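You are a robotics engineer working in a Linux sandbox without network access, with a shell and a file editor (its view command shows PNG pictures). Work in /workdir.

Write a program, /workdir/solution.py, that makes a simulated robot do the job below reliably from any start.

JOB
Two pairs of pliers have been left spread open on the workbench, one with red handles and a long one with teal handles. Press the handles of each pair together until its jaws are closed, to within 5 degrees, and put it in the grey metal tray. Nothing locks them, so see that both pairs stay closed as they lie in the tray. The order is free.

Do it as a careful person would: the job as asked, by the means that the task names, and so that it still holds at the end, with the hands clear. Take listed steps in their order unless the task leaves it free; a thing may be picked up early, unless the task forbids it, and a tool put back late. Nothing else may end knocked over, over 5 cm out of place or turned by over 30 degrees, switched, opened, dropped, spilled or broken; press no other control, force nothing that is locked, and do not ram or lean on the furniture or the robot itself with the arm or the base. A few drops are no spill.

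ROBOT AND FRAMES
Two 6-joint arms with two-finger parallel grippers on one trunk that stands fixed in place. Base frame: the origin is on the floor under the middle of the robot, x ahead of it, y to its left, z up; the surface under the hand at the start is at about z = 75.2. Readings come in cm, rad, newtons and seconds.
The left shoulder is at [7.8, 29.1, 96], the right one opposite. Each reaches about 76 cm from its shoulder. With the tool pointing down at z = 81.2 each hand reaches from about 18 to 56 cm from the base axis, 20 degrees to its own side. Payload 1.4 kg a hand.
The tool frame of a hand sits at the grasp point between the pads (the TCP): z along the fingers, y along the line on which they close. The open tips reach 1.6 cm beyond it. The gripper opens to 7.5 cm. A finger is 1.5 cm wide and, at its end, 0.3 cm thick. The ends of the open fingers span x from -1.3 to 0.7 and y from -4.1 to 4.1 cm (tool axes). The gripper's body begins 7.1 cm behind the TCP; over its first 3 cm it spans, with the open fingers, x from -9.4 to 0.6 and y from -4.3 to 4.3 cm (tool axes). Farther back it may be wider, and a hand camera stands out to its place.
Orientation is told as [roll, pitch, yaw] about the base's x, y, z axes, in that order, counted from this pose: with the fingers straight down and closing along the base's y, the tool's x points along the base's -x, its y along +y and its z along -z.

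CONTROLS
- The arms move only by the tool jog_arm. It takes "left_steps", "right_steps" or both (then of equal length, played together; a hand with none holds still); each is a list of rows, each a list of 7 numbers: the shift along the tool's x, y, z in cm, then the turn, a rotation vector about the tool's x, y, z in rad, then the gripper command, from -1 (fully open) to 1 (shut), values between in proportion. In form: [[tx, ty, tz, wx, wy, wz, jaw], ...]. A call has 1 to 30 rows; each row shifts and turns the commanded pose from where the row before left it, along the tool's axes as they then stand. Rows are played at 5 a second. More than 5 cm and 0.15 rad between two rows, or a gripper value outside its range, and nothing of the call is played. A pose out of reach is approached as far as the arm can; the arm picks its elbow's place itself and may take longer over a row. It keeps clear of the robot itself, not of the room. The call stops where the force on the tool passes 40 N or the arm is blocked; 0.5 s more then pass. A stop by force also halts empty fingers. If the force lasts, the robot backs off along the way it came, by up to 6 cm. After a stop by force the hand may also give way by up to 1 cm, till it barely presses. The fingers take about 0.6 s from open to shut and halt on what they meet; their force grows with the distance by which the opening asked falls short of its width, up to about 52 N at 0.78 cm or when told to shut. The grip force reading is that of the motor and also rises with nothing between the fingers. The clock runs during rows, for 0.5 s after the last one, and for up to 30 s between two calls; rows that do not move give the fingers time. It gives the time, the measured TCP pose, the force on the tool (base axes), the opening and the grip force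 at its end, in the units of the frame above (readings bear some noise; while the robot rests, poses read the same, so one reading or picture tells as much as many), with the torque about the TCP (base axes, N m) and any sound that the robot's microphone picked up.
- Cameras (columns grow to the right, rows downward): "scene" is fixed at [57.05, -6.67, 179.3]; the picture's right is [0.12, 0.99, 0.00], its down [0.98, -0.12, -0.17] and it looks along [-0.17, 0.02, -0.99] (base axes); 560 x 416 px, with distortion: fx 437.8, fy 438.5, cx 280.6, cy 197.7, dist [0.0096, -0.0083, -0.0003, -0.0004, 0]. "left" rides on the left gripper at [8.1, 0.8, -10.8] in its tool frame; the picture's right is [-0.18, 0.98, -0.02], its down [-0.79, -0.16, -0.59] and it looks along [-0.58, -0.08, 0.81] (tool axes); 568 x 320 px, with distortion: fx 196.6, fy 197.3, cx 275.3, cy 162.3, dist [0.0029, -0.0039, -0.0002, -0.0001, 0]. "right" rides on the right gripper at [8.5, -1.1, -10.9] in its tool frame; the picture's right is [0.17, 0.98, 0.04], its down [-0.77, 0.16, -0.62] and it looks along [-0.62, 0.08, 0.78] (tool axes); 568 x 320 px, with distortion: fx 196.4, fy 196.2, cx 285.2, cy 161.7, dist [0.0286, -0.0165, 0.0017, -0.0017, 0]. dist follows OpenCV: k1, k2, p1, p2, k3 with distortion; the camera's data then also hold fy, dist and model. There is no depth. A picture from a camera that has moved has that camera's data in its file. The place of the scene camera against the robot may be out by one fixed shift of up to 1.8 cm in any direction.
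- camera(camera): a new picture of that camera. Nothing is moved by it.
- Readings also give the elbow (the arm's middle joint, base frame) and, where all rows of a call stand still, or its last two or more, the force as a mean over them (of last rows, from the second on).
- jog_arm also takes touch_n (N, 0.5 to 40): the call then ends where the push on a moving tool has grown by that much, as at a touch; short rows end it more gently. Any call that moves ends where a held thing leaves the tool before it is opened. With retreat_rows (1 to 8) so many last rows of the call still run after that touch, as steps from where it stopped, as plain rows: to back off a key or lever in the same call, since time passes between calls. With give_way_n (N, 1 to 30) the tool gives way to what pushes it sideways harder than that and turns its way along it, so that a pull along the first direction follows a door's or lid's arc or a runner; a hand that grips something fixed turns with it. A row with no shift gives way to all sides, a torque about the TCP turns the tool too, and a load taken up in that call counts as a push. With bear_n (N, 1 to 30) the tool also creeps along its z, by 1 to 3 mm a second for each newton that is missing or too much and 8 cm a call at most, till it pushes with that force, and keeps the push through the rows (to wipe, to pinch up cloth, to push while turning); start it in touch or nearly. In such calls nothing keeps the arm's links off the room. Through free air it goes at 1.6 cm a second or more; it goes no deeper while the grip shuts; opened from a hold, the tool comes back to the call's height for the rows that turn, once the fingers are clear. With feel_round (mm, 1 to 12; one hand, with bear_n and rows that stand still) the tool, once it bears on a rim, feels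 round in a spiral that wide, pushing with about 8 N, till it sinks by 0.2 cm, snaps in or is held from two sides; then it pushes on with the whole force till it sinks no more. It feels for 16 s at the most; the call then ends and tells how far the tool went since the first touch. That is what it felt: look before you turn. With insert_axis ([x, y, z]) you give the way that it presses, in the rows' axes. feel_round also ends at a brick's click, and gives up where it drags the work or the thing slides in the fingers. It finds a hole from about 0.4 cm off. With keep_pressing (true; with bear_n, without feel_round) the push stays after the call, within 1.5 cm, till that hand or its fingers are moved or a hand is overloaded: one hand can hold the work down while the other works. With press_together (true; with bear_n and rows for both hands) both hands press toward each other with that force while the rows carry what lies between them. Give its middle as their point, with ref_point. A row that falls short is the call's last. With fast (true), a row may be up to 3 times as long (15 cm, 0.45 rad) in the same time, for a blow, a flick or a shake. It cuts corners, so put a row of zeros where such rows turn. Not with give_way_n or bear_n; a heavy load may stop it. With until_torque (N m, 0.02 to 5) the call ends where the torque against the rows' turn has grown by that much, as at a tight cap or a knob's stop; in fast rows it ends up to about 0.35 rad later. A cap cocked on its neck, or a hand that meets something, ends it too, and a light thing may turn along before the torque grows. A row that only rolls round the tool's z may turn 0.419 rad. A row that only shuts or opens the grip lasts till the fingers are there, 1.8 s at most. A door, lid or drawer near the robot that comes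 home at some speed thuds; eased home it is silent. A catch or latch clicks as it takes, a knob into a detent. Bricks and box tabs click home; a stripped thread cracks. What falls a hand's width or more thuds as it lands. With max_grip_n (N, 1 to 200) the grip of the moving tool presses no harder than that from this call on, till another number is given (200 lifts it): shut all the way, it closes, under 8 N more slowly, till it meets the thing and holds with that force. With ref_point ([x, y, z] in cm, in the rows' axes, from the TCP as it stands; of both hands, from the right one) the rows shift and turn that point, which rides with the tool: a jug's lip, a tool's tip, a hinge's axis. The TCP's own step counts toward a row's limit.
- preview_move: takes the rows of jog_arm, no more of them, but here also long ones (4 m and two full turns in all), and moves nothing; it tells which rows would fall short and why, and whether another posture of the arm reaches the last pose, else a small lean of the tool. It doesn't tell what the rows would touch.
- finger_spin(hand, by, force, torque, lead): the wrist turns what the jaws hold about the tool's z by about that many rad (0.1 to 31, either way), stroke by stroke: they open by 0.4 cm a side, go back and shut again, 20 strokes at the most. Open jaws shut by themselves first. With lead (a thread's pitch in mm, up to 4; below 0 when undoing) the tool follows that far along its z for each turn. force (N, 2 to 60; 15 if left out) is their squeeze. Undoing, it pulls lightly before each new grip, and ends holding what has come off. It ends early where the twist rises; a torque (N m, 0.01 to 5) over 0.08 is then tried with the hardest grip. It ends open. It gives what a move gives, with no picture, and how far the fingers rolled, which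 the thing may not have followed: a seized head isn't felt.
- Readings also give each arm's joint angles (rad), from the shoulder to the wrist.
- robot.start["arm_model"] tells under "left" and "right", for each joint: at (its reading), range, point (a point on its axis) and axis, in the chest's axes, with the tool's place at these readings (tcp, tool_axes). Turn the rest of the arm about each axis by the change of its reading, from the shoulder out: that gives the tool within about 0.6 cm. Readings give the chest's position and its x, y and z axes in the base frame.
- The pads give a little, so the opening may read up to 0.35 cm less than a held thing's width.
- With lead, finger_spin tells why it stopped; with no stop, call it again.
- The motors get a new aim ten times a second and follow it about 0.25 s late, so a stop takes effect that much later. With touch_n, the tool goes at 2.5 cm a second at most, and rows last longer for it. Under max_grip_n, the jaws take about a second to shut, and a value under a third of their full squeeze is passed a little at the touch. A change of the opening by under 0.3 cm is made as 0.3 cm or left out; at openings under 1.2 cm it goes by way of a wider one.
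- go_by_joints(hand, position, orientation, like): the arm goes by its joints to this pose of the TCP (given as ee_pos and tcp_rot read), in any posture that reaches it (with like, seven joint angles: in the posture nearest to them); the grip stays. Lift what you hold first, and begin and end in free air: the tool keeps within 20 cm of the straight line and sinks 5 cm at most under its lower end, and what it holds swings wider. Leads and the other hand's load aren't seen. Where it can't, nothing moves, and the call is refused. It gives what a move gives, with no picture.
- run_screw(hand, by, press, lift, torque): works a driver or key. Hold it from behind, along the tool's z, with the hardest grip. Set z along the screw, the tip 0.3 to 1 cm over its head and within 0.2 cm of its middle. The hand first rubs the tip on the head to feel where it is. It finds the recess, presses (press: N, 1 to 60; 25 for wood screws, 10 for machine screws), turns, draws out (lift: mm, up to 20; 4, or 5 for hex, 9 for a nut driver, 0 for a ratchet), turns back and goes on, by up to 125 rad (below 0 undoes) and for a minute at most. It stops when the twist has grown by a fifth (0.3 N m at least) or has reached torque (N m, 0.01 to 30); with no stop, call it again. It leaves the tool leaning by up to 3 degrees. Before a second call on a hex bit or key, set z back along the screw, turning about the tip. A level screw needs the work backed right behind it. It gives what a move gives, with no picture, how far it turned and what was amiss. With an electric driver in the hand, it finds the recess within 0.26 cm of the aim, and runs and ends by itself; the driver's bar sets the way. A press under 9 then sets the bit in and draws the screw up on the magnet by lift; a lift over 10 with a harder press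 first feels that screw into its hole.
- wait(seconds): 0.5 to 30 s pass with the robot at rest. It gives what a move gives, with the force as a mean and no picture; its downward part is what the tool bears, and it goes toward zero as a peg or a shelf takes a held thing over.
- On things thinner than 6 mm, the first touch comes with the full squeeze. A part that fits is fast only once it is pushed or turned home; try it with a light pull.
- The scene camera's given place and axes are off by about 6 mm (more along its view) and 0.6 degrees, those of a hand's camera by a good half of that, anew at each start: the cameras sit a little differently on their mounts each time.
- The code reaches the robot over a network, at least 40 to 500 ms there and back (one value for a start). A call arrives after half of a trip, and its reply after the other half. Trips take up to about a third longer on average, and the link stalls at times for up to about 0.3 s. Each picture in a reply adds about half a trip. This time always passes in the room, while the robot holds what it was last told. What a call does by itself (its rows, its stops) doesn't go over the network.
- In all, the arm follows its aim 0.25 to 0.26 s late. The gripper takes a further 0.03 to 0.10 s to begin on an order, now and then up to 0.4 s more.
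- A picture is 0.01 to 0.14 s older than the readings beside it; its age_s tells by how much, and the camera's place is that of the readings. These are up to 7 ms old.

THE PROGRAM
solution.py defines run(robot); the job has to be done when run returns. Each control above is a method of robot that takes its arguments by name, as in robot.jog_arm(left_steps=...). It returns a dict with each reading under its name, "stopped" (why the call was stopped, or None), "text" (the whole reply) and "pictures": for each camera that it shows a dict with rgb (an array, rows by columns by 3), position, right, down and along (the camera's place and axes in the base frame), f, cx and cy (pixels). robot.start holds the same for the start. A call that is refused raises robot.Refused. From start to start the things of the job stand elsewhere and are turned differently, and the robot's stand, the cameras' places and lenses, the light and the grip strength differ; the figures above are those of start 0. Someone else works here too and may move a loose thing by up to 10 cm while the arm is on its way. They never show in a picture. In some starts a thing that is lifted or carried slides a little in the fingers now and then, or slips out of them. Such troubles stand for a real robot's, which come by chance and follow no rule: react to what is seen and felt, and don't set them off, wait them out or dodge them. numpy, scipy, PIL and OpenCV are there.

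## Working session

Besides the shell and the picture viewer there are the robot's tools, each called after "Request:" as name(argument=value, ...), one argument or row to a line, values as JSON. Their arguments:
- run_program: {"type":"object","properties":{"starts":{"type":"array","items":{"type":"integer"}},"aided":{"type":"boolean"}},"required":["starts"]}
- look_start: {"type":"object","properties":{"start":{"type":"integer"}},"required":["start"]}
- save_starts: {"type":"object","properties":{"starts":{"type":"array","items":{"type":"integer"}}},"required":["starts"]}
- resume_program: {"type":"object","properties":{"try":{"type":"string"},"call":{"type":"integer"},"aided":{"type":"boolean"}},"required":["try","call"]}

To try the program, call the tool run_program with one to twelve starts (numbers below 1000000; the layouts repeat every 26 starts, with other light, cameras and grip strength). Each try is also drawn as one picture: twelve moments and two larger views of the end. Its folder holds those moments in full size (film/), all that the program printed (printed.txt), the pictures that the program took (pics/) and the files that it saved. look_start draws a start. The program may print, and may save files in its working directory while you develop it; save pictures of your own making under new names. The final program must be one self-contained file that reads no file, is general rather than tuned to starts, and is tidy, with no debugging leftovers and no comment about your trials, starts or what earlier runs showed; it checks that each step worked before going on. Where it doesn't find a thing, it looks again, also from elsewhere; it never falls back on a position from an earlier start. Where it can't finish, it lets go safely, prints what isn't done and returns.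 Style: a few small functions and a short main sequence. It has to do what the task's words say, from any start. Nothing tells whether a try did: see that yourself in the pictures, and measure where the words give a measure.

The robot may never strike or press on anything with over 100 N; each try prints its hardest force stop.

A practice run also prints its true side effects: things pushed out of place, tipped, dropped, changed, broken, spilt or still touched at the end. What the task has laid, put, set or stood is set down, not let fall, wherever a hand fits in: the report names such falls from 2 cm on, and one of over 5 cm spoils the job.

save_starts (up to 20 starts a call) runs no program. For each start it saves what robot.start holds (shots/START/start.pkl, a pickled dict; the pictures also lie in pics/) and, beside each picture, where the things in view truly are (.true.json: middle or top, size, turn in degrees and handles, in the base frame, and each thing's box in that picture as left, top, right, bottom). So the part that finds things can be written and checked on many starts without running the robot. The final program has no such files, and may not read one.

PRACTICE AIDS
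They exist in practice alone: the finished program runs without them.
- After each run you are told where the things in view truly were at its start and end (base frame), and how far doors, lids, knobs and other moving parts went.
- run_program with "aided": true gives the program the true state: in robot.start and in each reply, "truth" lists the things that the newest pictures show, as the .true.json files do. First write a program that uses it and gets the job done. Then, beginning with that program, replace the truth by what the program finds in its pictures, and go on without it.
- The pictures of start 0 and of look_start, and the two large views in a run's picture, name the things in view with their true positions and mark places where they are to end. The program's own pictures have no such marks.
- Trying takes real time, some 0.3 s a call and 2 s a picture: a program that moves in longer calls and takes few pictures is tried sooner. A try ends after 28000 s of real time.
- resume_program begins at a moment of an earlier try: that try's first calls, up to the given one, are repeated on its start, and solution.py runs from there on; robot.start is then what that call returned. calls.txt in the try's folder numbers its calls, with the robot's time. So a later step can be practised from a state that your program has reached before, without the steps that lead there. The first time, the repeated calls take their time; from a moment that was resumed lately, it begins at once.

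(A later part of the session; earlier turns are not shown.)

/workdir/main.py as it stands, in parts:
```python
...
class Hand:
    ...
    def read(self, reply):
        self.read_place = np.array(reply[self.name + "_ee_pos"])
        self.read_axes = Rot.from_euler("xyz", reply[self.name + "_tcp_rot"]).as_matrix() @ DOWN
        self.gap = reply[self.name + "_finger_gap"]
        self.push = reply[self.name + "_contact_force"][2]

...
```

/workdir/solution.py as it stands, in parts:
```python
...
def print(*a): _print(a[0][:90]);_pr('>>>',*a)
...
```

```bash
cd /workdir && wc -l main.py && sed -n 1,430p main.py
```

```text
852 main.py
"""Close the red and the teal pliers by their handles and lay them in the grey tray.

All places are kept in the frame of the scene camera's picture of the bench. Each hand learns
where it truly is in that frame by matching the bench's grain in its own camera's picture.
A pair of pliers is told as (x, y, yaw, opening): its pivot, the way of its jaws, their angle.
"""
from collections import Counter, namedtuple
from contextlib import suppress
from functools import partial

import cv2
import numpy as np
from scipy.interpolate import PchipInterpolator
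from scipy.ndimage import gaussian_filter1d, maximum_filter1d
from scipy.optimize import least_squares
from scipy.spatial.distance import cdist
from scipy.spatial.transform import Rotation as Rot

BENCH = 75.2                # height given to the bench in the scene camera's frame
WORK_AREA = (50, 0), 54     # middle and half width of the square that is searched
TRAY = 12.5, 17.0           # the tray's usual half width and half length
RIM = 5.5                   # height of the tray's walls
PADS = np.array([-0.3, 0, 1.6])     # the point between the fingertips, in the tool's axes
ARM = 50.8                  # upper arm and forearm, stretched nearly straight
BODY = 17.0                 # the robot's base keeps the grippers this far ahead of its axis
GRIPPER = np.array([(x, y, -7.1) for x in (-9.4, 0.6) for y in (-6, 6)])    # its body's corners, in the tool's axes
OPEN = 7.5
CLOSED = np.radians(3.5)    # jaws count as closed below this angle
SPREAD = np.radians(12)     # and as spread above this one
CREDIBLE = 0.55             # a find of lesser quality counts as none
RELAY = 20                  # the cost of changing grips on the bench; a lean of n degrees costs n * n / 25
LEANS = np.radians(sorted(range(-50, 51, 2), key=abs))      # leaning the fingers lengthens the reach
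DOWN = np.diag([-1.0, 1.0, -1.0])
FINGER = np.array([(.6, 4.98, -2), (.6, 4.42, 0), (.6, 4.02, 1.4),          # the outline of an open finger,
                   (.55, 3.75, 1.6), (-.4, 3.75, 1.6), (-2.2, 3.75, -.7)])  # in the tool's axes

# Lengths from the pivot: to the nose, and back to the balance point. The handle of the closed
# pair is a row of (distance back, offset to the side, radius).
Kind = namedtuple("Kind", "nose balance handle")
KINDS = {
    "red": Kind(4.5, 4.0, [(3.34, 1.23, .74), (5.13, 1.58, .44), (6.69, 1.9, .49), (8.88, 2.19, .67),
                           (10.96, 2.23, .63), (12.9, 1.96, .48)]),
    "teal": Kind(3.6, 7.0, [(3.47, 1.2, .75), (5.0, 1.42, .46), (7.09, 1.56, .24), (8.98, 1.57, .47),
                            (11.68, 1.56, .72), (14.81, 1.58, .65), (17.21, 1.41, .49)]),
}
NECK = 3.3                  # this far behind the pivot, spread handles fit between the fingers
CROTCH = 2.3                # this far behind it, shut fingers between the handles meet the joint

Tray = namedtuple("Tray", "centre angle half")
Scene = namedtuple("Scene", "picture tray pliers")
Find = namedtuple("Find", "quality xy thing")           # quality runs from 0 to about 1
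Spot = namedtuple("Spot", "cost xy yaw")                # where a pair's balance point is to lie
Stroke = namedtuple("Stroke", "back aside gap shift")   # where and how far open fingers go down, and how they move


class Mishap(Exception):
    """A step did not work out; the bench has to be looked at anew."""


# ---------------------------------------------------------------- geometry and cameras

def turn(angle):
    return np.array([[np.cos(angle), -np.sin(angle)], [np.sin(angle), np.cos(angle)]])


def way(angle):
    return np.stack([np.cos(angle), np.sin(angle)], -1)


def unit(vector):
    return vector / np.linalg.norm(vector, axis=-1, keepdims=True)


def wrap(angle):
    return (angle + np.pi) % (2 * np.pi) - np.pi


def best(candidates):
    return max(candidates, key=lambda candidate: candidate[0])


def picture(robot, camera):
    return robot.camera(camera=camera)["pictures"][camera]


def project(pic, points):
    d = points - pic["position"]
    z = np.maximum(d @ pic["along"], 1e-3)
    x, y = d @ pic["right"] / z, d @ pic["down"] / z
    k1, k2, p1, p2 = pic["dist"][:4]
    r = np.minimum(x * x + y * y, 3.0)
    g = 1 + k1 * r + k2 * r * r
    return np.stack([pic["f"] * (x * g + 2 * p1 * x * y + p2 * (r + 2 * x * x)) + pic["cx"],
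                     pic["fy"] * (y * g + p1 * (r + 2 * y * y) + 2 * p2 * x * y) + pic["cy"]], -1)


def rays(pic, pixels):
    lens = np.array([[pic["f"], 0, pic["cx"]], [0, pic["fy"], pic["cy"]], [0, 0, 1]])
    n = cv2.undistortPoints(np.float64(pixels).reshape(-1, 1, 2), lens, np.array(pic["dist"]))[:, 0]
    return unit(n[:, :1] * pic["right"] + n[:, 1:] * pic["down"] + pic["along"])


def top_view(pic, centre, half, cell, height=0.0):
    """The picture laid on a level square: its colours, its points, and which of them are in view."""
    steps = np.arange(-half, half, cell)
    grid = np.stack(np.broadcast_arrays(centre[0] + steps[:, None], centre[1] + steps, BENCH + height), -1)
    uv = np.float32(np.clip(project(pic, grid), -9, 9999))
    seen = (uv > 1).all(-1) & (uv < np.array(pic["rgb"].shape[1::-1]) - 2).all(-1)
    return cv2.remap(pic["rgb"], uv, None, cv2.INTER_LINEAR, borderMode=cv2.BORDER_REPLICATE), grid, seen


def stencil_cells(half, cell):
    n = int(half / cell)
    return np.moveaxis(np.mgrid[-n:n + 1, -n:n + 1], 0, -1) * cell


def best_place(image, grid, inside, around):
    """By how much, and where, the image stands out most inside a stencil against around it."""
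    stencil = inside / inside.sum() - around / around.sum()
    score = cv2.filter2D(np.float32(image), -1, stencil, borderType=cv2.BORDER_REPLICATE)
    return score.max(), grid[np.unravel_index(score.argmax(), score.shape)][:2]


# ---------------------------------------------------------------- where a hand truly is

def camera_shift(pic, tcp, axes):
    """How far a hand's camera sits from its given place, in the tool's axes, by the outline of the open fingers."""
    light = np.log(np.float32(pic["rgb"][..., 0]) + 20)
    outline = np.vstack([np.linspace(a, b, 17)[1::2] for a, b in zip(FINGER, FINGER[1:])])
    shifts = 0.1 * np.mgrid[-15:16, -12:13, -17:18].reshape(3, -1).T
    score = -0.03 * (shifts ** 2).sum(1)
    for side in (1, -1):
        uv = project(pic, tcp + (outline * [1, side, 1] - shifts[:, None]) @ axes.T)
        outward = unit(np.gradient(uv, axis=1)) @ turn(-side * np.pi / 2)
        outside, inside = [cv2.remap(light, np.float32(uv + k * outward), None, cv2.INTER_LINEAR) for k in (1, -1)]
        score += np.tanh(2 * (outside - inside)).mean(1)
    return shifts[score.argmax()] * (score.max() > 0.5)


def grain(rgb):
    light = np.log(np.float32(rgb).mean(2) + 25)
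    band = cv2.GaussianBlur(light, (0, 0), 1.2) - cv2.GaussianBlur(light, (0, 0), 4)
    return band / np.sqrt(cv2.GaussianBlur(band * band, (0, 0), 5) + 1e-4)


def grain_matches(pic, overview, reach, cell=0.15, half=16):
    """Pixels of a hand's picture, and the points of the bench that show the same grain."""
    centre = pic["position"] + 10 * pic["along"]
    own, grid, seen = top_view(pic, centre, 30, cell)
    ref, _, known = top_view(overview, centre, 30, cell)
    own, ref, wide, pairs = grain(own), grain(ref), half + reach, []
    for i, j in np.mgrid[wide:len(own) - wide:12, wide:len(own) - wide:12].reshape(2, -1).T:
        patch = np.s_[i - half:i + half + 1, j - half:j + half + 1]
        if not (seen[patch].all() and known[patch].all()):
            continue
        m = cv2.matchTemplate(ref[i - wide:i + wide + 1, j - wide:j + wide + 1], own[patch], cv2.TM_CCOEFF_NORMED)
        u, v = np.unravel_index(m.argmax(), m.shape)
        if m[u, v] > 0.5 and 0 < min(u, v) and max(u, v) < 2 * reach:
            du, dv = [(a - c) / (2 * (a + c) - 4 * b - 1e-6) for a, b, c in (m[u - 1:u + 2, v], m[u, v - 1:v + 2])]
            pairs.append((grid[i, j], grid[i, j] + cell * np.array([u + du - reach, v + dv - reach, 0])))
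    pairs = np.reshape(pairs, (-1, 2, 3))
    return project(pic, pairs[:, 0]), pairs[:, 1]


def corrected(pic, tcp, error):
    rot = Rot.from_rotvec(error[3:]).as_matrix()
    axes = {name: rot @ pic[name] for name in ("right", "down", "along")}
    return dict(pic, position=tcp + error[:3] + rot @ (pic["position"] - tcp), **axes)


def pose_error(pic, overview, tcp, error):
    """Shift and turn from a hand's pose as read to its pose as seen; None if the grain doesn't tell."""
    for reach, scales in ((36, (10, 4, 2)), (10, (2, 1)), (4, (1,))):
        pixels, points = grain_matches(corrected(pic, tcp, error), overview, reach)
        if len(points) < 12:
            return None
        for scale in scales:
            fit = least_squares(lambda e: (project(corrected(pic, tcp, e), points) - pixels).ravel(), error,
                                loss="cauchy", f_scale=scale, x_scale=[1, 1, 1, .05, .05, .05])
            error = fit.x
    agreeing = (np.linalg.norm(fit.fun.reshape(-1, 2), axis=1) < 2).sum()
    return error if agreeing >= 40 and abs(error[:3]).max() < 6 and abs(error[3:]).max() < 0.2 else None


# ---------------------------------------------------------------- the pliers

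def tint(rgb, colour):
    r, g, b = np.moveaxis(np.float32(rgb), -1, 0)
    return (r - np.maximum(g, b) if colour == "red" else (g + b) / 2 - r) / (r + g + b + 150)


def smooth_handle(rows):
    rows = np.array(rows)
    back = np.linspace(rows[0, 0], rows[-1, 0], 45)
    return np.c_[-back, PchipInterpolator(rows[:, 0], rows[:, 1:])(back)]


HANDLES = {colour: smooth_handle(kind.handle) for colour, kind in KINDS.items()}


def beads(colour, pose):
    """Both handles as strings of beads: their middles and radii."""
    handle = HANDLES[colour]
    xy = np.vstack([handle[:, :2] * [1, s] @ turn(pose[2] - s * pose[3] / 2).T for s in (1, -1)]) + pose[:2]
    return np.c_[xy, np.full(len(xy), BENCH + 0.7)], np.tile(handle[:, 2], 2)


def off_handles(colour, pose, xy):
    middles, radii = beads(colour, pose)
    return (np.linalg.norm(xy[..., None, :] - middles[::2, :2], axis=-1) - radii[::2]).min(-1)


def behind_pivot(pose, back, aside=0.0):
    return pose[:2] + turn(pose[2]) @ [-back, aside]


def balance_point(colour, pose):
    return behind_pivot(pose, KINDS[colour].balance)


def spine(colour, xy, yaw):
    """Points from the nose to the handles' ends of pliers that have their balance point at xy."""
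    kind = KINDS[colour]
    along = kind.balance + np.linspace(kind.nose - 1.5, 1.0 - kind.handle[-1][0], 10)
    return xy[..., None, :] + along[:, None] * way(yaw)[..., None, :]


def fit_pliers(pic, colour, pose):
    """Fit the handles to the coloured outline near a pose; gives how well they fit (0 to 1) and the pose."""
    view, grid, seen = top_view(pic, behind_pivot(pose, 9), 12, 0.25, 0.7)
    near = tint(view, colour)[seen & (off_handles(colour, pose, grid[..., :2]) < 2)]
    if len(near) < 300 or np.ptp(np.percentile(near, [45, 95])) < 0.05:
        return 0.0, pose
    shade = cv2.resize(tint(pic["rgb"], colour), None, fx=3, fy=3, interpolation=cv2.INTER_CUBIC)
    mask = np.uint8(shade > np.percentile(near, [45, 95]).mean())
    outlines = [c[::4, 0] for c in cv2.findContours(mask, cv2.RETR_LIST, cv2.CHAIN_APPROX_NONE)[0] if len(c) > 45]
    if not outlines:
        return 0.0, pose
    edge = rays(pic, (np.vstack(outlines) - 1) / 3)

    def gaps(p):
        middles, radii = beads(colour, p)
        d = middles - pic["position"]
        return np.sqrt(np.maximum((d * d).sum(1) - (edge @ d.T) ** 2, 0)) - radii

    edge = edge[gaps(pose).min(1) < 1.5]
    if len(edge) < 30:
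        return 0.0, pose
    limits = np.r_[pose[:3] - [4, 4, 0.5], -0.1], np.r_[pose[:3] + [4, 4, 0.5], 0.8]
    for scale in (0.5, 0.12):
        pose = least_squares(lambda p: gaps(p).min(1), pose, bounds=limits,
                             loss="cauchy", f_scale=scale, x_scale=[1, 1, .1, .1]).x
    left = gaps(pose)
    return np.exp(-(left.min(1) / 0.25) ** 2).mean() * (left.min(0) < 0.3).mean(), pose


def find_pliers(pic, colour, cell=0.35):
    """Search the whole bench for a pair, however it is turned and spread."""
    view, grid, seen = top_view(pic, *WORK_AREA, cell, 0.7)
    shade = np.where(seen, tint(view, colour), np.median(tint(view, colour)[seen]))
    cells, guesses = stencil_cells(12, cell), []
    for yaw in np.radians(np.arange(0, 360, 6)):
        for opening in np.radians([0, 8, 16, 24, 32]):
            pose = np.r_[9 * way(yaw), yaw, opening]
            off = off_handles(colour, pose, cells)
            score, xy = best_place(shade, grid, off < 0, abs(off - 0.9) < 0.5)
            guesses.append((score, pose + np.r_[xy, 0, 0]))
    guesses.sort(key=lambda guess: -guess[0])
    quality, pose = best(fit_pliers(pic, colour, pose) for _, pose in guesses[:8])
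    return Find(quality, behind_pivot(pose, 8), pose)


# ---------------------------------------------------------------- the tray

def brownness(rgb):
    """High for wood; near nought for grey metal, and for the stronger colours of the handles."""
    r, g, b = np.moveaxis(np.float32(rgb), -1, 0)
    warmth = (r - (g + b) / 2) / (r + g + b + 30)
    return np.clip(warmth, -0.06, np.maximum(0.38 - warmth, 0))


def find_wall(pic, centre, angle, usual, span):
    """Score and distance of the wall in one direction: edges at its foot and rim, and wood beyond it."""
    offsets = usual + np.arange(-6, 6, 0.1)
    xy = centre + offsets[:, None, None] * way(angle) + np.linspace(-span, span, 50)[:, None] * way(angle + np.pi / 2)
    edges, browning = 0, []
    for height, play in ((0, 7), (RIM, 3)):
        uv = np.float32(project(pic, np.dstack([xy, np.full(xy.shape[:2], BENCH + height)])))
        rgb = cv2.remap(np.float32(pic["rgb"]), uv, None, cv2.INTER_LINEAR, borderValue=[np.nan] * 3)
        light, brown = [np.nan_to_num(blur * gaussian_filter1d(values, blur, 0, order=1)).mean(1)
                        for values, blur in ((np.log(rgb.mean(2) + 20), 1.5), (brownness(rgb), 3))]
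        edges += np.sqrt(maximum_filter1d(abs(light), play))
        browning.append(brown)
    seen_from_outside = (pic["position"][:2] - centre) @ way(angle) > offsets
    score = edges + 25 * np.where(seen_from_outside, *browning)
    return score.max(), offsets[score.argmax()]


def fit_tray(pic, centre, rough):
    """Fit four walls round a rough place and angle; gives how clearly they show, and the tray."""
    fits = []
    for angle in rough + np.radians(np.arange(-15, 15.1, 0.5)):
        walls = [find_wall(pic, centre, angle + k * np.pi / 2, TRAY[k % 2], TRAY[1 - k % 2] - 4) for k in range(4)]
        fits.append((*np.transpose(walls), angle))
    scores, walls, angle = max(fits, key=lambda fit: fit[0].sum())
    for k in np.flatnonzero(scores < 0.6):      # a wall out of view is taken to be on the near side of usual
        walls[k] = 1.85 * TRAY[k % 2] - walls[k - 2]
    return scores.sum(), Tray(centre + turn(angle) @ (walls[:2] - walls[2:]) / 2, angle, (walls[:2] + walls[2:]) / 2)


def find_tray(pic, cell=0.6):
    """The large grey rectangle with walls round it."""
    view, grid, seen = top_view(pic, *WORK_AREA, cell, RIM / 2)
    brown = cv2.medianBlur(brownness(view), 5)
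    grey, wood = np.percentile(brown[seen], [12, 75])
    greyness = np.clip((grey + wood - 2 * brown) / (wood - grey + 1e-6), -1, 1) * seen * (grid[..., 0] > BODY + 4.5)
    finds = []
    for sector in np.radians(np.arange(-90, 90, 5)).reshape(6, -1):
        unclaimed = greyness.copy()
        stencils = [((abs(stencil_cells(27, cell) @ turn(angle)) - TRAY).max(-1), angle) for angle in sector]
        for _ in range(3):
            contrast, centre, angle = best((*best_place(unclaimed, grid, out < -1, abs(out - 2.5) < 1.5), angle)
                                           for out, angle in stencils)
            clearness, tray = fit_tray(pic, centre, angle)
            finds.append(Find((clearness + 2 * contrast) / 8, tray.centre, tray))
            unclaimed[depth_in(tray, grid[..., :2]) > 0] = 0
    return best(finds)


def depth_in(tray, xy):
    """How far points lie inside the tray's nearest wall."""
    return (tray.half - abs((xy - tray.centre) @ turn(tray.angle))).min(-1)


def tray_unmoved(scene, pic):
    """Whether the stains on the tray's floor are where they were, as far as the arm lets them be seen."""
    (old, grid, seen), (new, _, _) = [top_view(p, scene.tray.centre, 22, 0.15) for p in (scene.picture, pic)]
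    old, new = grain(old), grain(new)
    both, first, second = [cv2.blur(product, (25, 25)) for product in (old * new, old * old, new * new)]
    floor = seen & (depth_in(scene.tray, grid[..., :2]) > 4)
    return (both > 0.6 * np.sqrt(abs(first * second)))[floor].mean() > 0.1


def stowed(scene, colour):
    pose = scene.pliers[colour]
    if pose is None:
        return False
    points = spine(colour, balance_point(colour, pose), pose[2])
    return depth_in(scene.tray, points).min() > -0.5


def finished(scene, colour):
    return stowed(scene, colour) and scene.pliers[colour][3] < CLOSED


# ---------------------------------------------------------------- the hands

def tool_pose(xy, height, heading, lean=0.0, gap=4.0):
    """TCP and axes for pads over xy, the lower tip at a height, and a lean about the tool's x, its heading."""
    axes = Rot.from_euler("ZX", [heading - np.pi, lean]).as_matrix() @ DOWN
    z = BENCH + height + (gap / 2 + 0.2) * abs(axes[2, 1])
    return np.concatenate([xy, np.full_like(xy[..., :1], z)], -1) - axes @ PADS, axes


class Hand:
    def __init__(self, robot, name):
        self.robot, self.name, self.side = robot, name, 1 if name == "left" else -1
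        self.root = np.array([6.0, 30.0 * self.side, 96.0])
        self.error, self.jaw = np.zeros(6), -1.0
        self.read(robot.start)
        self.mount = camera_shift(robot.start["pictures"][name], self.read_place, self.read_axes)
        self.register(robot.start["pictures"][name], robot.start["pictures"]["scene"])

    def read(self, reply):
        self.read_place = np.array(reply[self.name + "_ee_pos"])
        self.read_axes = Rot.from_euler("xyz", reply[self.name + "_tcp_rot"]).as_matrix() @ DOWN
        self.gap = reply[self.name + "_finger_gap"]
        self.push = reply[self.name + "_contact_force"][2]

    def register(self, pic, overview):
        """Set the hand's place right by a picture from it; gives the picture with its camera's true place."""
        pic = dict(pic, position=pic["position"] + self.read_axes @ self.mount)
        error = pose_error(pic, overview, self.read_place, self.error)
        if error is not None:
            self.error = error
        return corrected(pic, self.read_place, self.error)

    def look(self, overview):
        return self.register(picture(self.robot, self.name), overview)

    @property
    def place(self):
        return self.read_place + self.error[:3]

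    @property
    def axes(self):
        return Rot.from_rotvec(self.error[3:]).as_matrix() @ self.read_axes

    @property
    def xy(self):
        return (self.place + self.axes @ PADS)[:2]

    @property
    def height(self):
        """Of the lower fingertip over the bench."""
        return (self.place + self.axes @ PADS)[2] - (self.gap / 2 + 0.2) * abs(self.axes[2, 1]) - BENCH

    @property
    def heading(self):
        return np.arctan2(self.axes[1, 0], self.axes[0, 0])

    @property
    def holding(self):
        """Whether anything is between the shut fingers, be it only one handle."""
        return self.jaw == 1 and self.gap > 0.25

    @property
    def holding_pair(self):
        return self.holding and 3.0 < self.gap < 5.5

    def as_read(self, place, axes):
        return place - self.error[:3], Rot.from_rotvec(-self.error[3:]).as_matrix() @ axes

    def posture(self, place, axes):
        """For poses as read: the arm's length left over, the wrist's roll, and the level way out along the arm."""
        wrist = place - axes @ [4.39, 0, 16.65] - self.root
        distance = np.hypot(wrist[..., 0], wrist[..., 1])
        out = wrist * [1, 1, 0] / distance[..., None]
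        pitch = np.arctan2(out @ axes[:, 2], -axes[2, 2])
        stretch = np.hypot(distance - 2 - 7.39 * np.sin(pitch), wrist[..., 2] + 7.39 * np.cos(pitch))
```

```bash
cd /workdir && sed -n 431,900p main.py
```

```text
        roll = np.arccos(np.clip(-np.cos(pitch) * (out @ axes[:, 0]) - np.sin(pitch) * axes[2, 0], -1, 1))
        return ARM - stretch, roll, out

    def reaches(self, place, axes, spare):
        slack, roll, _ = self.posture(*self.as_read(place, axes))
        off_body = place[..., 0] + min(*GRIPPER @ axes[0], -1) - BODY
        return (np.minimum(slack, off_body) > spare) & (slack < 37) & (roll < 2.15 - 0.3 * min(spare, 1.4))

    def least_lean(self, xy, heading):
        """The smallest lean of the fingers that reaches down to xy with some to spare; infinite where none does."""
        least = np.full(xy.shape[:-1], np.inf)
        for lean in LEANS[-7::-1]:
            least[self.reaches(*tool_pose(xy, 0, heading, lean), spare=0.6)] = lean
        return least

    def pose_at(self, xy, height, heading):
        """The pose for a place, leant no more than its reach calls for."""
        poses = [tool_pose(xy, height, heading, lean, self.gap) for lean in LEANS]
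        slack = [self.posture(*self.as_read(*pose))[0] for pose in poses]
        return poses[np.argmax(np.minimum(slack, 0.4) - 4 * abs(LEANS))]

    def jog(self, rows, **options):
        for first in range(0, len(rows), 30):
            steps = [[*map(float, row), self.jaw] for row in rows[first:first + 30]]
            reply = self.robot.jog_arm(**{self.name + "_steps": steps}, **options)
            self.read(reply)
            if reply["stopped"]:
                raise Mishap(reply["stopped"])

    def rows_to(self, place, axes, pace):
        """A straight path, drawn in where the arm is too short; the wrist rolls through the middle of its range."""
        places, ends = zip((self.read_place, self.read_axes), self.as_read(place, axes))
        angles = Rot.from_matrix(np.array(ends) @ DOWN).as_euler("ZXY")
        bearings = np.array([np.arctan2(y, x) for x, y, _ in places - self.root])
        angles[:, 0] = bearings + wrap(angles[:, 0] - bearings)
        length, swing = np.linalg.norm(places[1] - places[0]), abs(angles[1] - angles[0]).sum()
        n = int(max(length / pace, swing / min(0.14, 0.05 * pace))) + 2
        places, frames = np.linspace(*places, n), Rot.from_euler("ZXY", np.linspace(*angles, n)).as_matrix() @ DOWN
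        for k in range(1, n):
            slack, _, out = self.posture(places[k], frames[k])
            places[k] += 1.2 * min(slack, 0) * out
        return [np.r_[a.T @ shift, Rot.from_matrix(a.T @ b).as_rotvec()]
                for shift, a, b in zip(np.diff(places, axis=0), frames, frames[1:])]

    def move(self, place, axes, pace=3.0, within=3.0):
        """Go to a pose, and make up for what the soft joints leave undone."""
        for _ in range(4):
            self.jog(self.rows_to(place, axes, pace))
            if np.linalg.norm(place - self.place) < within:
                return
        if np.linalg.norm(place - self.place) > within + 1:
            raise Mishap(f"the {self.name} hand did not get to its place")

    def hover(self, xy, height, heading, **options):
        self.move(*self.pose_at(xy, height, heading), **options)

    def touch_down(self, xy, heading):
        """Sink till the hand gets no deeper and bears lightly; its soft joints keep the push small."""
        stalls = 0
        for _ in range(7):
            height = self.height
            step = np.clip(height + 0.4, 0.7, 3)
            self.jog(self.rows_to(*self.pose_at(xy, height - step, heading), pace=0.6))
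            stalls = stalls + 1 if self.push > 3.5 and height - self.height < 0.2 else 0
            if self.push > 15 or stalls == (1 if self.height < 0.8 else 2):
                break

    def slide(self, xy):
        """Draw fingertips that have touched down along, taking the weight off them wherever they would stick."""
        floor = self.height
        rows = self.rows_to(*self.pose_at(xy, floor, self.heading), pace=0.6)
        for first in range(0, len(rows), 3):
            for _ in range(7):
                if self.push < (1.5 if self.height < floor + 0.15 else 4.5):
                    break
                self.jog([np.r_[self.read_axes.T @ [0, 0, 0.35], 0, 0, 0]])
            self.jog(rows[first:first + 3])

    def rise(self, to, pace=1.5):
        self.hover(self.xy, to, self.heading, pace=pace, within=1.5)

    def fingers(self, gap, force=200):
        """Set the opening. A handle that yields can stop the call as if it had been lost; it is then made again."""
        self.jaw = float(1 - 2 * min(gap, OPEN) / OPEN)
        for _ in range(4):
            with suppress(Mishap):
                return self.jog(np.zeros((3, 6)), max_grip_n=force)
        raise Mishap(f"the {self.name} fingers keep being stopped")

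    def let_go(self):
        """Ease the fingers off what they hold, and lift them clear."""
        width = self.gap
        for wider in (0.4, 1.5):
            self.fingers(width + wider)
        self.rise(5, pace=0.8)

    def park(self):
        """Go up and aside, out of the scene camera's view; what is still held is set down first."""
        aside = np.array([20.0, 50.0 * self.side, 100.0])
        if self.holding:
            self.touch_down(self.xy, self.heading)
            self.let_go()
        if self.height < 11:
            self.rise(13, pace=2.5)
        if np.linalg.norm(aside - self.place) > 5:
            self.jaw = -1.0
            self.move(aside, DOWN, pace=4, within=4)


# ---------------------------------------------------------------- choosing hands and places

def clutter(scene, colour, cell):
    """Points of the bench, and which of them bear something other than this pair; cracks don't count."""
    pose, (view, grid, seen) = scene.pliers[colour], top_view(scene.picture, *WORK_AREA, cell, 0.7)
    xy = grid[..., :2]
    head = np.linalg.norm((xy - pose[:2]) @ turn(pose[2]) / [6, 3.5], axis=-1) < 1
    own = head | (off_handles(colour, pose, xy) < 0.9)
    near = view[seen & (np.linalg.norm(xy - pose[:2], axis=-1) < 20)]
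    view[own] = wood = np.median(near[brownness(near) > np.percentile(brownness(near), 30)], axis=0)
    view = cv2.morphologyEx(view, cv2.MORPH_CLOSE, np.ones((int(1.5 / cell) | 1,) * 2))
    unlike = np.log((view + 20.0) / (wood + 20))
    odd = (np.ptp(unlike, axis=-1) > 0.22) | (unlike.mean(-1) > 0.35) | (unlike.mean(-1) < -0.55)
    return xy, odd & ~own | ~seen


def grips(hands):
    """Each hand with each twist: its heading less the yaw of the pair that it takes."""
    return [(hand, twist) for hand in hands for twist in (np.pi, 0.0)]


def level_grips(hands, colour, pose):
    xy = np.array([behind_pivot(pose, back) for back in (NECK, KINDS[colour].balance)])
    return [(hand, twist) for hand, twist in grips(hands) if hand.reaches(*tool_pose(xy, 2, pose[2] + twist), 1).all()]


def tray_spots(hand, twist, colour, tray):
    """Every way for a hand to lay a pair in the tray, as rows of (cost, x, y, yaw); lean and tight room cost."""
    xy, spots = tray.centre + stencil_cells(13, 1.0).reshape(-1, 2) @ turn(tray.angle).T, []
    for yaw in tray.angle + np.radians(np.arange(0, 360, 10)):
        lean = hand.least_lean(xy, yaw + twist)
        room = depth_in(tray, spine(colour, xy, yaw)).min(-1) - 2.5
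        slope = np.tan(np.clip(lean, -1, 1))[:, None]
        for x, y in ((-6, -3.5), (-6, 3.5), (1, -3.5), (1, 3.5)):       # the fingers' corners at the rim's height
            corner = xy + x * way(yaw + twist) + (y + (RIM + 0.5) * slope) * way(yaw + twist + np.pi / 2)
            room = np.minimum(room, depth_in(tray, corner))
        cost = np.degrees(lean) ** 2 / 25 + 6 * np.maximum(2.2 - room, 0) ** 2 - 0.1 * room
        spots.append(np.c_[cost, xy, np.full(len(xy), yaw)][(room > 0.6) & np.isfinite(lean)])
    spots = np.vstack(spots)
    return spots[spots[:, 0].argsort()]


def rival_spots(hands, colour, scene):
    """Where the other pair lies in the tray, or could be laid later: costs and spines."""
    other = next(c for c in KINDS if c != colour)
    if stowed(scene, other):
        pose = scene.pliers[other]
        return [(0, spine(other, balance_point(other, pose), pose[2]))]
    spots = np.vstack([tray_spots(*grip, other, scene.tray)[:80] for grip in grips(hands)])
    return [(1.5 * spot[0], spine(other, spot[1:3], spot[3])) for spot in spots]


def share_of_tray(hand, twist, colour, rivals, scene):
    """The best spot in the tray that leaves room for the other pair; turning the pair costs a little."""
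    spots, choice = tray_spots(hand, twist, colour, scene.tray), Spot(np.inf, None, None)
    spots[:, 0] += 8 * abs(wrap(spots[:, 3] - scene.pliers[colour][2]))
    spines = spine(colour, spots[:, 1:3], spots[:, 3]).reshape(-1, 2)
    for rival_cost, rival in rivals if len(spots) else []:
        apart = cdist(spines, rival).reshape(len(spots), -1).min(1)
        cost = np.where(apart > 4, rival_cost + spots[:, 0] + 6 * np.maximum(7.2 - apart, 0) ** 2, np.inf)
        if cost.min() < choice.cost:
            choice = Spot(cost.min(), spots[cost.argmin(), 1:3], spots[cost.argmin(), 3])
    return choice


def bench_spot(users, yaws, colour, scene, cell=0.5):
    """A stretch of bare bench for a pair, near where it lies and well within reach of all the given grips."""
    pose, (xy, odd), choice = scene.pliers[colour], clutter(scene, colour, cell), Spot(np.inf, None, None)
    taken = np.float32(odd | (depth_in(scene.tray, xy) > -4) | (xy[..., 0] < BODY + 1))
    for yaw in yaws:
        footprint = (abs(stencil_cells(14, cell) @ turn(yaw)) < [12.5, 5.5]).all(-1)
        cost = 1000 * cv2.filter2D(taken, -1, footprint / footprint.sum()) + 8 * abs(wrap(yaw - pose[2]))
        cost += 0.03 * ((xy - balance_point(colour, pose)) ** 2).sum(-1)
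        for hand, twist in users:
            cost[~hand.reaches(*tool_pose(xy, 7, yaw + twist), spare=3)] = np.inf
        if cost.min() < choice.cost:
            choice = Spot(cost.min(), xy.reshape(-1, 2)[cost.argmin()], yaw)
    return choice


def plan(hands, colour, scene, failed):
    """The grip that takes a pair, and where to: the tray, or the bench if another grip reaches the tray better."""
    rivals = rival_spots(hands, colour, scene)
    shares = {grip: share_of_tray(*grip, colour, rivals, scene) for grip in grips(hands)}
    options = [(np.inf, None, None)]
    for grip in level_grips(hands, colour, scene.pliers[colour]):
        doubt = RELAY * max(failed[grip] - 1, 0)
        options.append((doubt + shares[grip].cost, grip, shares[grip]))
        for taker, share in shares.items():
            if share.cost + RELAY < shares[grip].cost:
                relay = bench_spot([grip, taker], np.radians(np.arange(0, 360, 10)), colour, scene)
                options.append((doubt + share.cost + RELAY + relay.cost, grip, relay))
    _, grip, spot = min(options, key=lambda option: option[0])
    if grip is None:
        raise Mishap(f"neither hand can bring the {colour} pliers to the tray")
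    return *grip, spot


def closing_stroke(hands, colour, scene):
    """Pushes a pair that lies open in the tray by its far handle, till the near one bears on a wall."""
    if not stowed(scene, colour):
        return None
    pose, back = scene.pliers[colour], KINDS[colour].balance + 1.5
    far_side = np.sign(way(pose[2] + np.pi / 2) @ pose[:2])
    aside, inward = far_side * (3.9 + back * np.tan(pose[3] / 2)), way(pose[2] - far_side * np.pi / 2)
    lengths = np.arange(0, 20, 0.25)
    path = behind_pivot(pose, back, aside) + lengths[:, None] * inward
    pushed = sum(off_handles(c, scene.pliers[c], path).min() < 0 for c in KINDS if stowed(scene, c))
    return Stroke(back, aside, 0, max([2, *lengths[depth_in(scene.tray, path) > 4 * pushed]]) * inward)


def stroke_for(colour, pose, shift):
    """Moves a pair by the slot between its handles; backward, where the fingers would leave the slot, by a pinch."""
    slot = KINDS[colour].balance + 1
    if unit(shift) @ way(pose[2]) > -0.5:
        return Stroke(slot, 0, 0, shift + (2 + slot * np.tan(pose[3] / 2)) * unit(shift))
    side = np.sign(shift @ way(pose[2] + np.pi / 2)) * (pose[3] > 2 * CLOSED)
    return Stroke(slot + 4, side * (2 + (slot + 4) * np.tan(pose[3] / 2)), OPEN, shift + unit(shift))


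def righting_stroke(hands, colour, scene):
    """Draws a pair off the tray's wall, out from under the robot's base, or into reach."""
    pose, tray = scene.pliers[colour], scene.tray
    middle = balance_point(colour, pose)
    points = spine(colour, middle, pose[2])
    if depth_in(tray, middle) > 0:
        return None if stowed(scene, colour) else stroke_for(colour, pose, 3 * unit(tray.centre - middle))
    at_wall = depth_in(tray, middle) > -5 or depth_in(tray, points).max() > -1
    if at_wall or points[:, 0].min() < BODY + 2 or not level_grips(hands, colour, pose):
        spot = min((bench_spot([grip], [pose[2]], colour, scene) for grip in grips(hands)), key=lambda s: s.cost)
        if spot.xy is not None:
            return stroke_for(colour, pose, min(np.linalg.norm(spot.xy - middle), 10) * unit(spot.xy - middle))
    return None


def freeing_stroke(hands, colour, scene, cell=0.25):
    """Draws a pair jaws first away from whatever its handles or the fingers would catch."""
    pose, kind, (xy, odd) = scene.pliers[colour], KINDS[colour], clutter(scene, colour, cell)
    distances = [0] + [d for d in range(1, 11) if level_grips(hands, colour, pose + np.r_[d * way(pose[2]), 0, 0])]
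    along, across = ((xy[odd] - pose[:2]) @ turn(pose[2])).T
    back = np.c_[distances] - along
    reach = np.maximum(2.5 + back.clip(0) * np.tan(pose[3] / 2), 4.5 * ((back > 2) & (back < kind.balance + 1.5)))
    caught = ((abs(across) < reach) & (back > -kind.nose - 1) & (back < kind.handle[-1][0] + 1)).sum(1) * cell ** 2
    if stowed(scene, colour) or caught[0] < caught.min() + 0.5:
        return None
    free = np.array(distances)[caught < caught.min() + 0.2]
    return Stroke(CROTCH + 3, 0, 0, (free[free <= free[0] + 3].max() + 4) * way(pose[2]))


# Each gives None where it is not called for, and is made at most so many times on a pair.
STROKES = {closing_stroke: 3, righting_stroke: 4, freeing_stroke: 3}


# ---------------------------------------------------------------- the steps

def locate(hands, overview, find):
    """Find a thing in the overview; while doubt remains, look with the hands as well. None if it isn't seen."""
    found = find(overview)
    lookouts = np.mgrid[40:63:22, -24:25:16].reshape(2, -1).T.astype(float)
    lookouts = lookouts[np.linalg.norm(lookouts - found.xy - [6, 0], axis=1).argsort()]
    for xy, enough in zip(lookouts, np.linspace(0.78, CREDIBLE, len(lookouts))):
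        if found.quality > enough:
            break
        hand = max(hands, key=lambda h: h.side * xy[1])
        hand.hover(xy, 13, -hand.side * np.pi / 2)
        found = best([found, find(hand.look(overview))])
        hand.park()
    return found.thing if found.quality > CREDIBLE else None


def survey(robot, hands, last):
    """Clear the view, and find both pairs, and the tray unless it is still seen where it last was."""
    for hand in hands:
        hand.park()
    overview = picture(robot, "scene")
    tray = last.tray if last and tray_unmoved(last, overview) else locate(hands, overview, find_tray)
    if tray is None:
        raise Mishap("the tray is not to be seen")
    return Scene(overview, tray, {c: locate(hands, overview, partial(find_pliers, colour=c)) for c in KINDS})


def sight(hand, colour, pose, scene):
    """The pliers' pose from close by."""
    quality, seen = fit_pliers(hand.look(scene.picture), colour, pose)
    if quality < 0.35 or np.linalg.norm(seen[:2] - pose[:2]) > 2.5:
        raise Mishap(f"the {colour} pliers are no longer where they were")
    return seen


def stand_fingers(hand, twist, colour, pose, place, scene):
    """Bring the fingertips down at a place (back, aside) of a pair, looking on the way; gives the pair's pose."""
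    for height, pace, within in ((8, 4, 3), (2.8, 1.5, 1.5))[int(hand.height < 8):]:
        hand.hover(behind_pivot(pose, *place), height, pose[2] + twist, pace=pace, within=within)
        pose = sight(hand, colour, pose, scene)
    hand.hover(behind_pivot(pose, *place), 2.2, pose[2] + twist, pace=1, within=0.3)
    hand.touch_down(behind_pivot(pose, *place), pose[2] + twist)
    return pose


def drag(hands, colour, stroke, scene):
    """Slide a pair along with the fingertips."""
    pose = scene.pliers[colour]
    ends = behind_pivot(pose, stroke.back, stroke.aside) + [[0], [1]] * stroke.shift

    def ease(hand, twist):
        """Best are upright fingers in line with the pair that trail their backs and keep them off the rim."""
        lean, front = abs(hand.least_lean(ends, pose[2] + twist)).max(), way(pose[2] + twist)
        over_rim = depth_in(scene.tray, ends) * depth_in(scene.tray, ends - 6 * front) < 0
        return 0.1 * front @ unit(stroke.shift) - lean - 0.4 * abs(np.sin(twist)) - over_rim.any()

    twists = np.radians(np.arange(0, 360, 180 if stroke.gap else 30))
    _, hand, twist = best((ease(h, t), h, t) for h in hands for t in twists)
    hand.fingers(stroke.gap, force=18)
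    stand_fingers(hand, twist, colour, pose, (stroke.back, stroke.aside), scene)
    hand.fingers(0, force=18)
    hand.slide(ends[1] + unit(stroke.shift))
    if hand.holding:
        hand.let_go()
    else:
        hand.hover(hand.xy - 1.5 * unit(stroke.shift), hand.height + 1, hand.heading, pace=0.8)
        hand.rise(5, pace=1)


def close_pliers(hand, twist, colour, scene):
    """Press a pair's handles together, and end up holding it at its balance point."""
    pose, balance = scene.pliers[colour], KINDS[colour].balance
    for _ in range(4):
        pose = stand_fingers(hand, twist, colour, pose, (NECK if pose[3] > SPREAD else balance, 0), scene)
        if hand.height > 1:
            raise Mishap(f"the fingers did not get down beside the {colour} handles")
        hand.fingers(0, force=18)
        ahead = (pose[:2] - hand.xy) @ way(pose[2])
        pose = sight(hand, colour, np.r_[hand.xy + ahead * way(pose[2]), pose[2], 0], scene)
        off_balance = abs((balance_point(colour, pose) - hand.xy) @ way(pose[2]))
        if pose[3] < CLOSED and off_balance < 0.8 and 3.2 < hand.gap < 4.5:
            hand.fingers(0)
            return
        hand.fingers(OPEN)
        hand.rise(3.5)
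    raise Mishap(f"the {colour} pliers did not close")


def carry(hand, xy, heading, scene):
    """Lift the held pair and take it over a spot, above the rim if the tray is near; gives the view from there."""
    height = RIM + 3 if depth_in(scene.tray, np.array([hand.xy, xy])).max() > -12 else 4.5
    hand.rise(height)
    hand.hover(xy, height, heading, pace=2.5, within=1)
    view = hand.look(scene.picture)
    hand.hover(xy, height - 1.5, heading, pace=1.5, within=0.7)
    if not hand.holding_pair:
        raise Mishap("the pliers slipped from the fingers")
    return view


def set_down(hand, xy, heading):
    hand.hover(xy, 2.5, heading, pace=1.2, within=0.7)
    hand.touch_down(xy, heading)
    if hand.height > 1.3:
        raise Mishap("something is in the way below the pliers")
    hand.let_go()


def deliver(hand, twist, spot, scene):
    """Lay the held pair on its spot; if that can't be done, put it back where it lay."""
    origin = hand.xy, hand.heading
    try:
        view = carry(hand, spot.xy, spot.yaw + twist, scene)
        if not (tray_unmoved(scene, view) or tray_unmoved(scene, picture(hand.robot, "scene"))):
            raise Mishap("the tray has been moved")
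        set_down(hand, spot.xy, spot.yaw + twist)
    finally:
        if hand.holding_pair:
            carry(hand, *origin, scene)
            set_down(hand, *origin)


def advance(hands, colour, scene, made, failed):
    """Do the next thing that a pair needs: a stroke if it lies badly, else close it and take it on."""
    for planner, most in STROKES.items():
        if made[planner, colour] < most and (stroke := planner(hands, colour, scene)):
            made[planner, colour] += 1
            drag(hands, colour, stroke, scene)
            return
    if depth_in(scene.tray, balance_point(colour, scene.pliers[colour])) > -4:
        raise Mishap(f"the tray's walls keep the fingers from the {colour} pliers")
    hand, twist, spot = plan(hands, colour, scene, failed)
    try:
        close_pliers(hand, twist, colour, scene)
    except Mishap:
        failed[hand, twist] += 1
        raise
    deliver(hand, twist, spot, scene)


def run(robot):
    hands = Hand(robot, "right"), Hand(robot, "left")
    scene, undone, made, failed = None, list(KINDS), Counter(), Counter()
    for rounds_left in range(16, -1, -1):
        try:
            scene = survey(robot, hands, scene)
            undone = [colour for colour in KINDS if not finished(scene, colour)]
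            in_view = [colour for colour in undone if scene.pliers[colour] is not None]
            if not undone or not rounds_left:
                break
            if not in_view:
                raise Mishap("the pliers are not to be seen")
            advance(hands, in_view[0 if rounds_left > 9 else rounds_left % len(in_view)], scene, made, failed)
        except (Mishap, robot.Refused) as trouble:
            print(f"Looking again: {trouble}.")
    for colour in undone:
        print(f"Not done: the {colour} pliers do not lie closed in the tray.")
    if not undone:
        print("Both pairs of pliers lie closed in the tray.")
```

```bash
cd /workdir && cp main.py solution.py && python -m pyflakes solution.py 2>&1 | head; python - <<'E'
import ast,re
s=open('/workdir/solution.py').read()
t=ast.parse(s)
names=[n.name for n in ast.walk(t) if isinstance(n,(ast.FunctionDef,ast.ClassDef))]
names+=[x.id for n in t.body if isinstance(n,ast.Assign) for x in n.targets if isinstance(x,ast.Name)]
for n in t.body:
    if isinstance(n,(ast.Import,ast.ImportFrom)):
        names+=[a.asname or a.name for a in n.names]
for n in names:
    if len(re.findall(r'\b'+n+r'\b',s))<2: print('unused',n)
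print(max(len(l) for l in s.splitlines()))
E
```

```text
python3.13: No module named pyflakes
unused run
unused __init__
119
```

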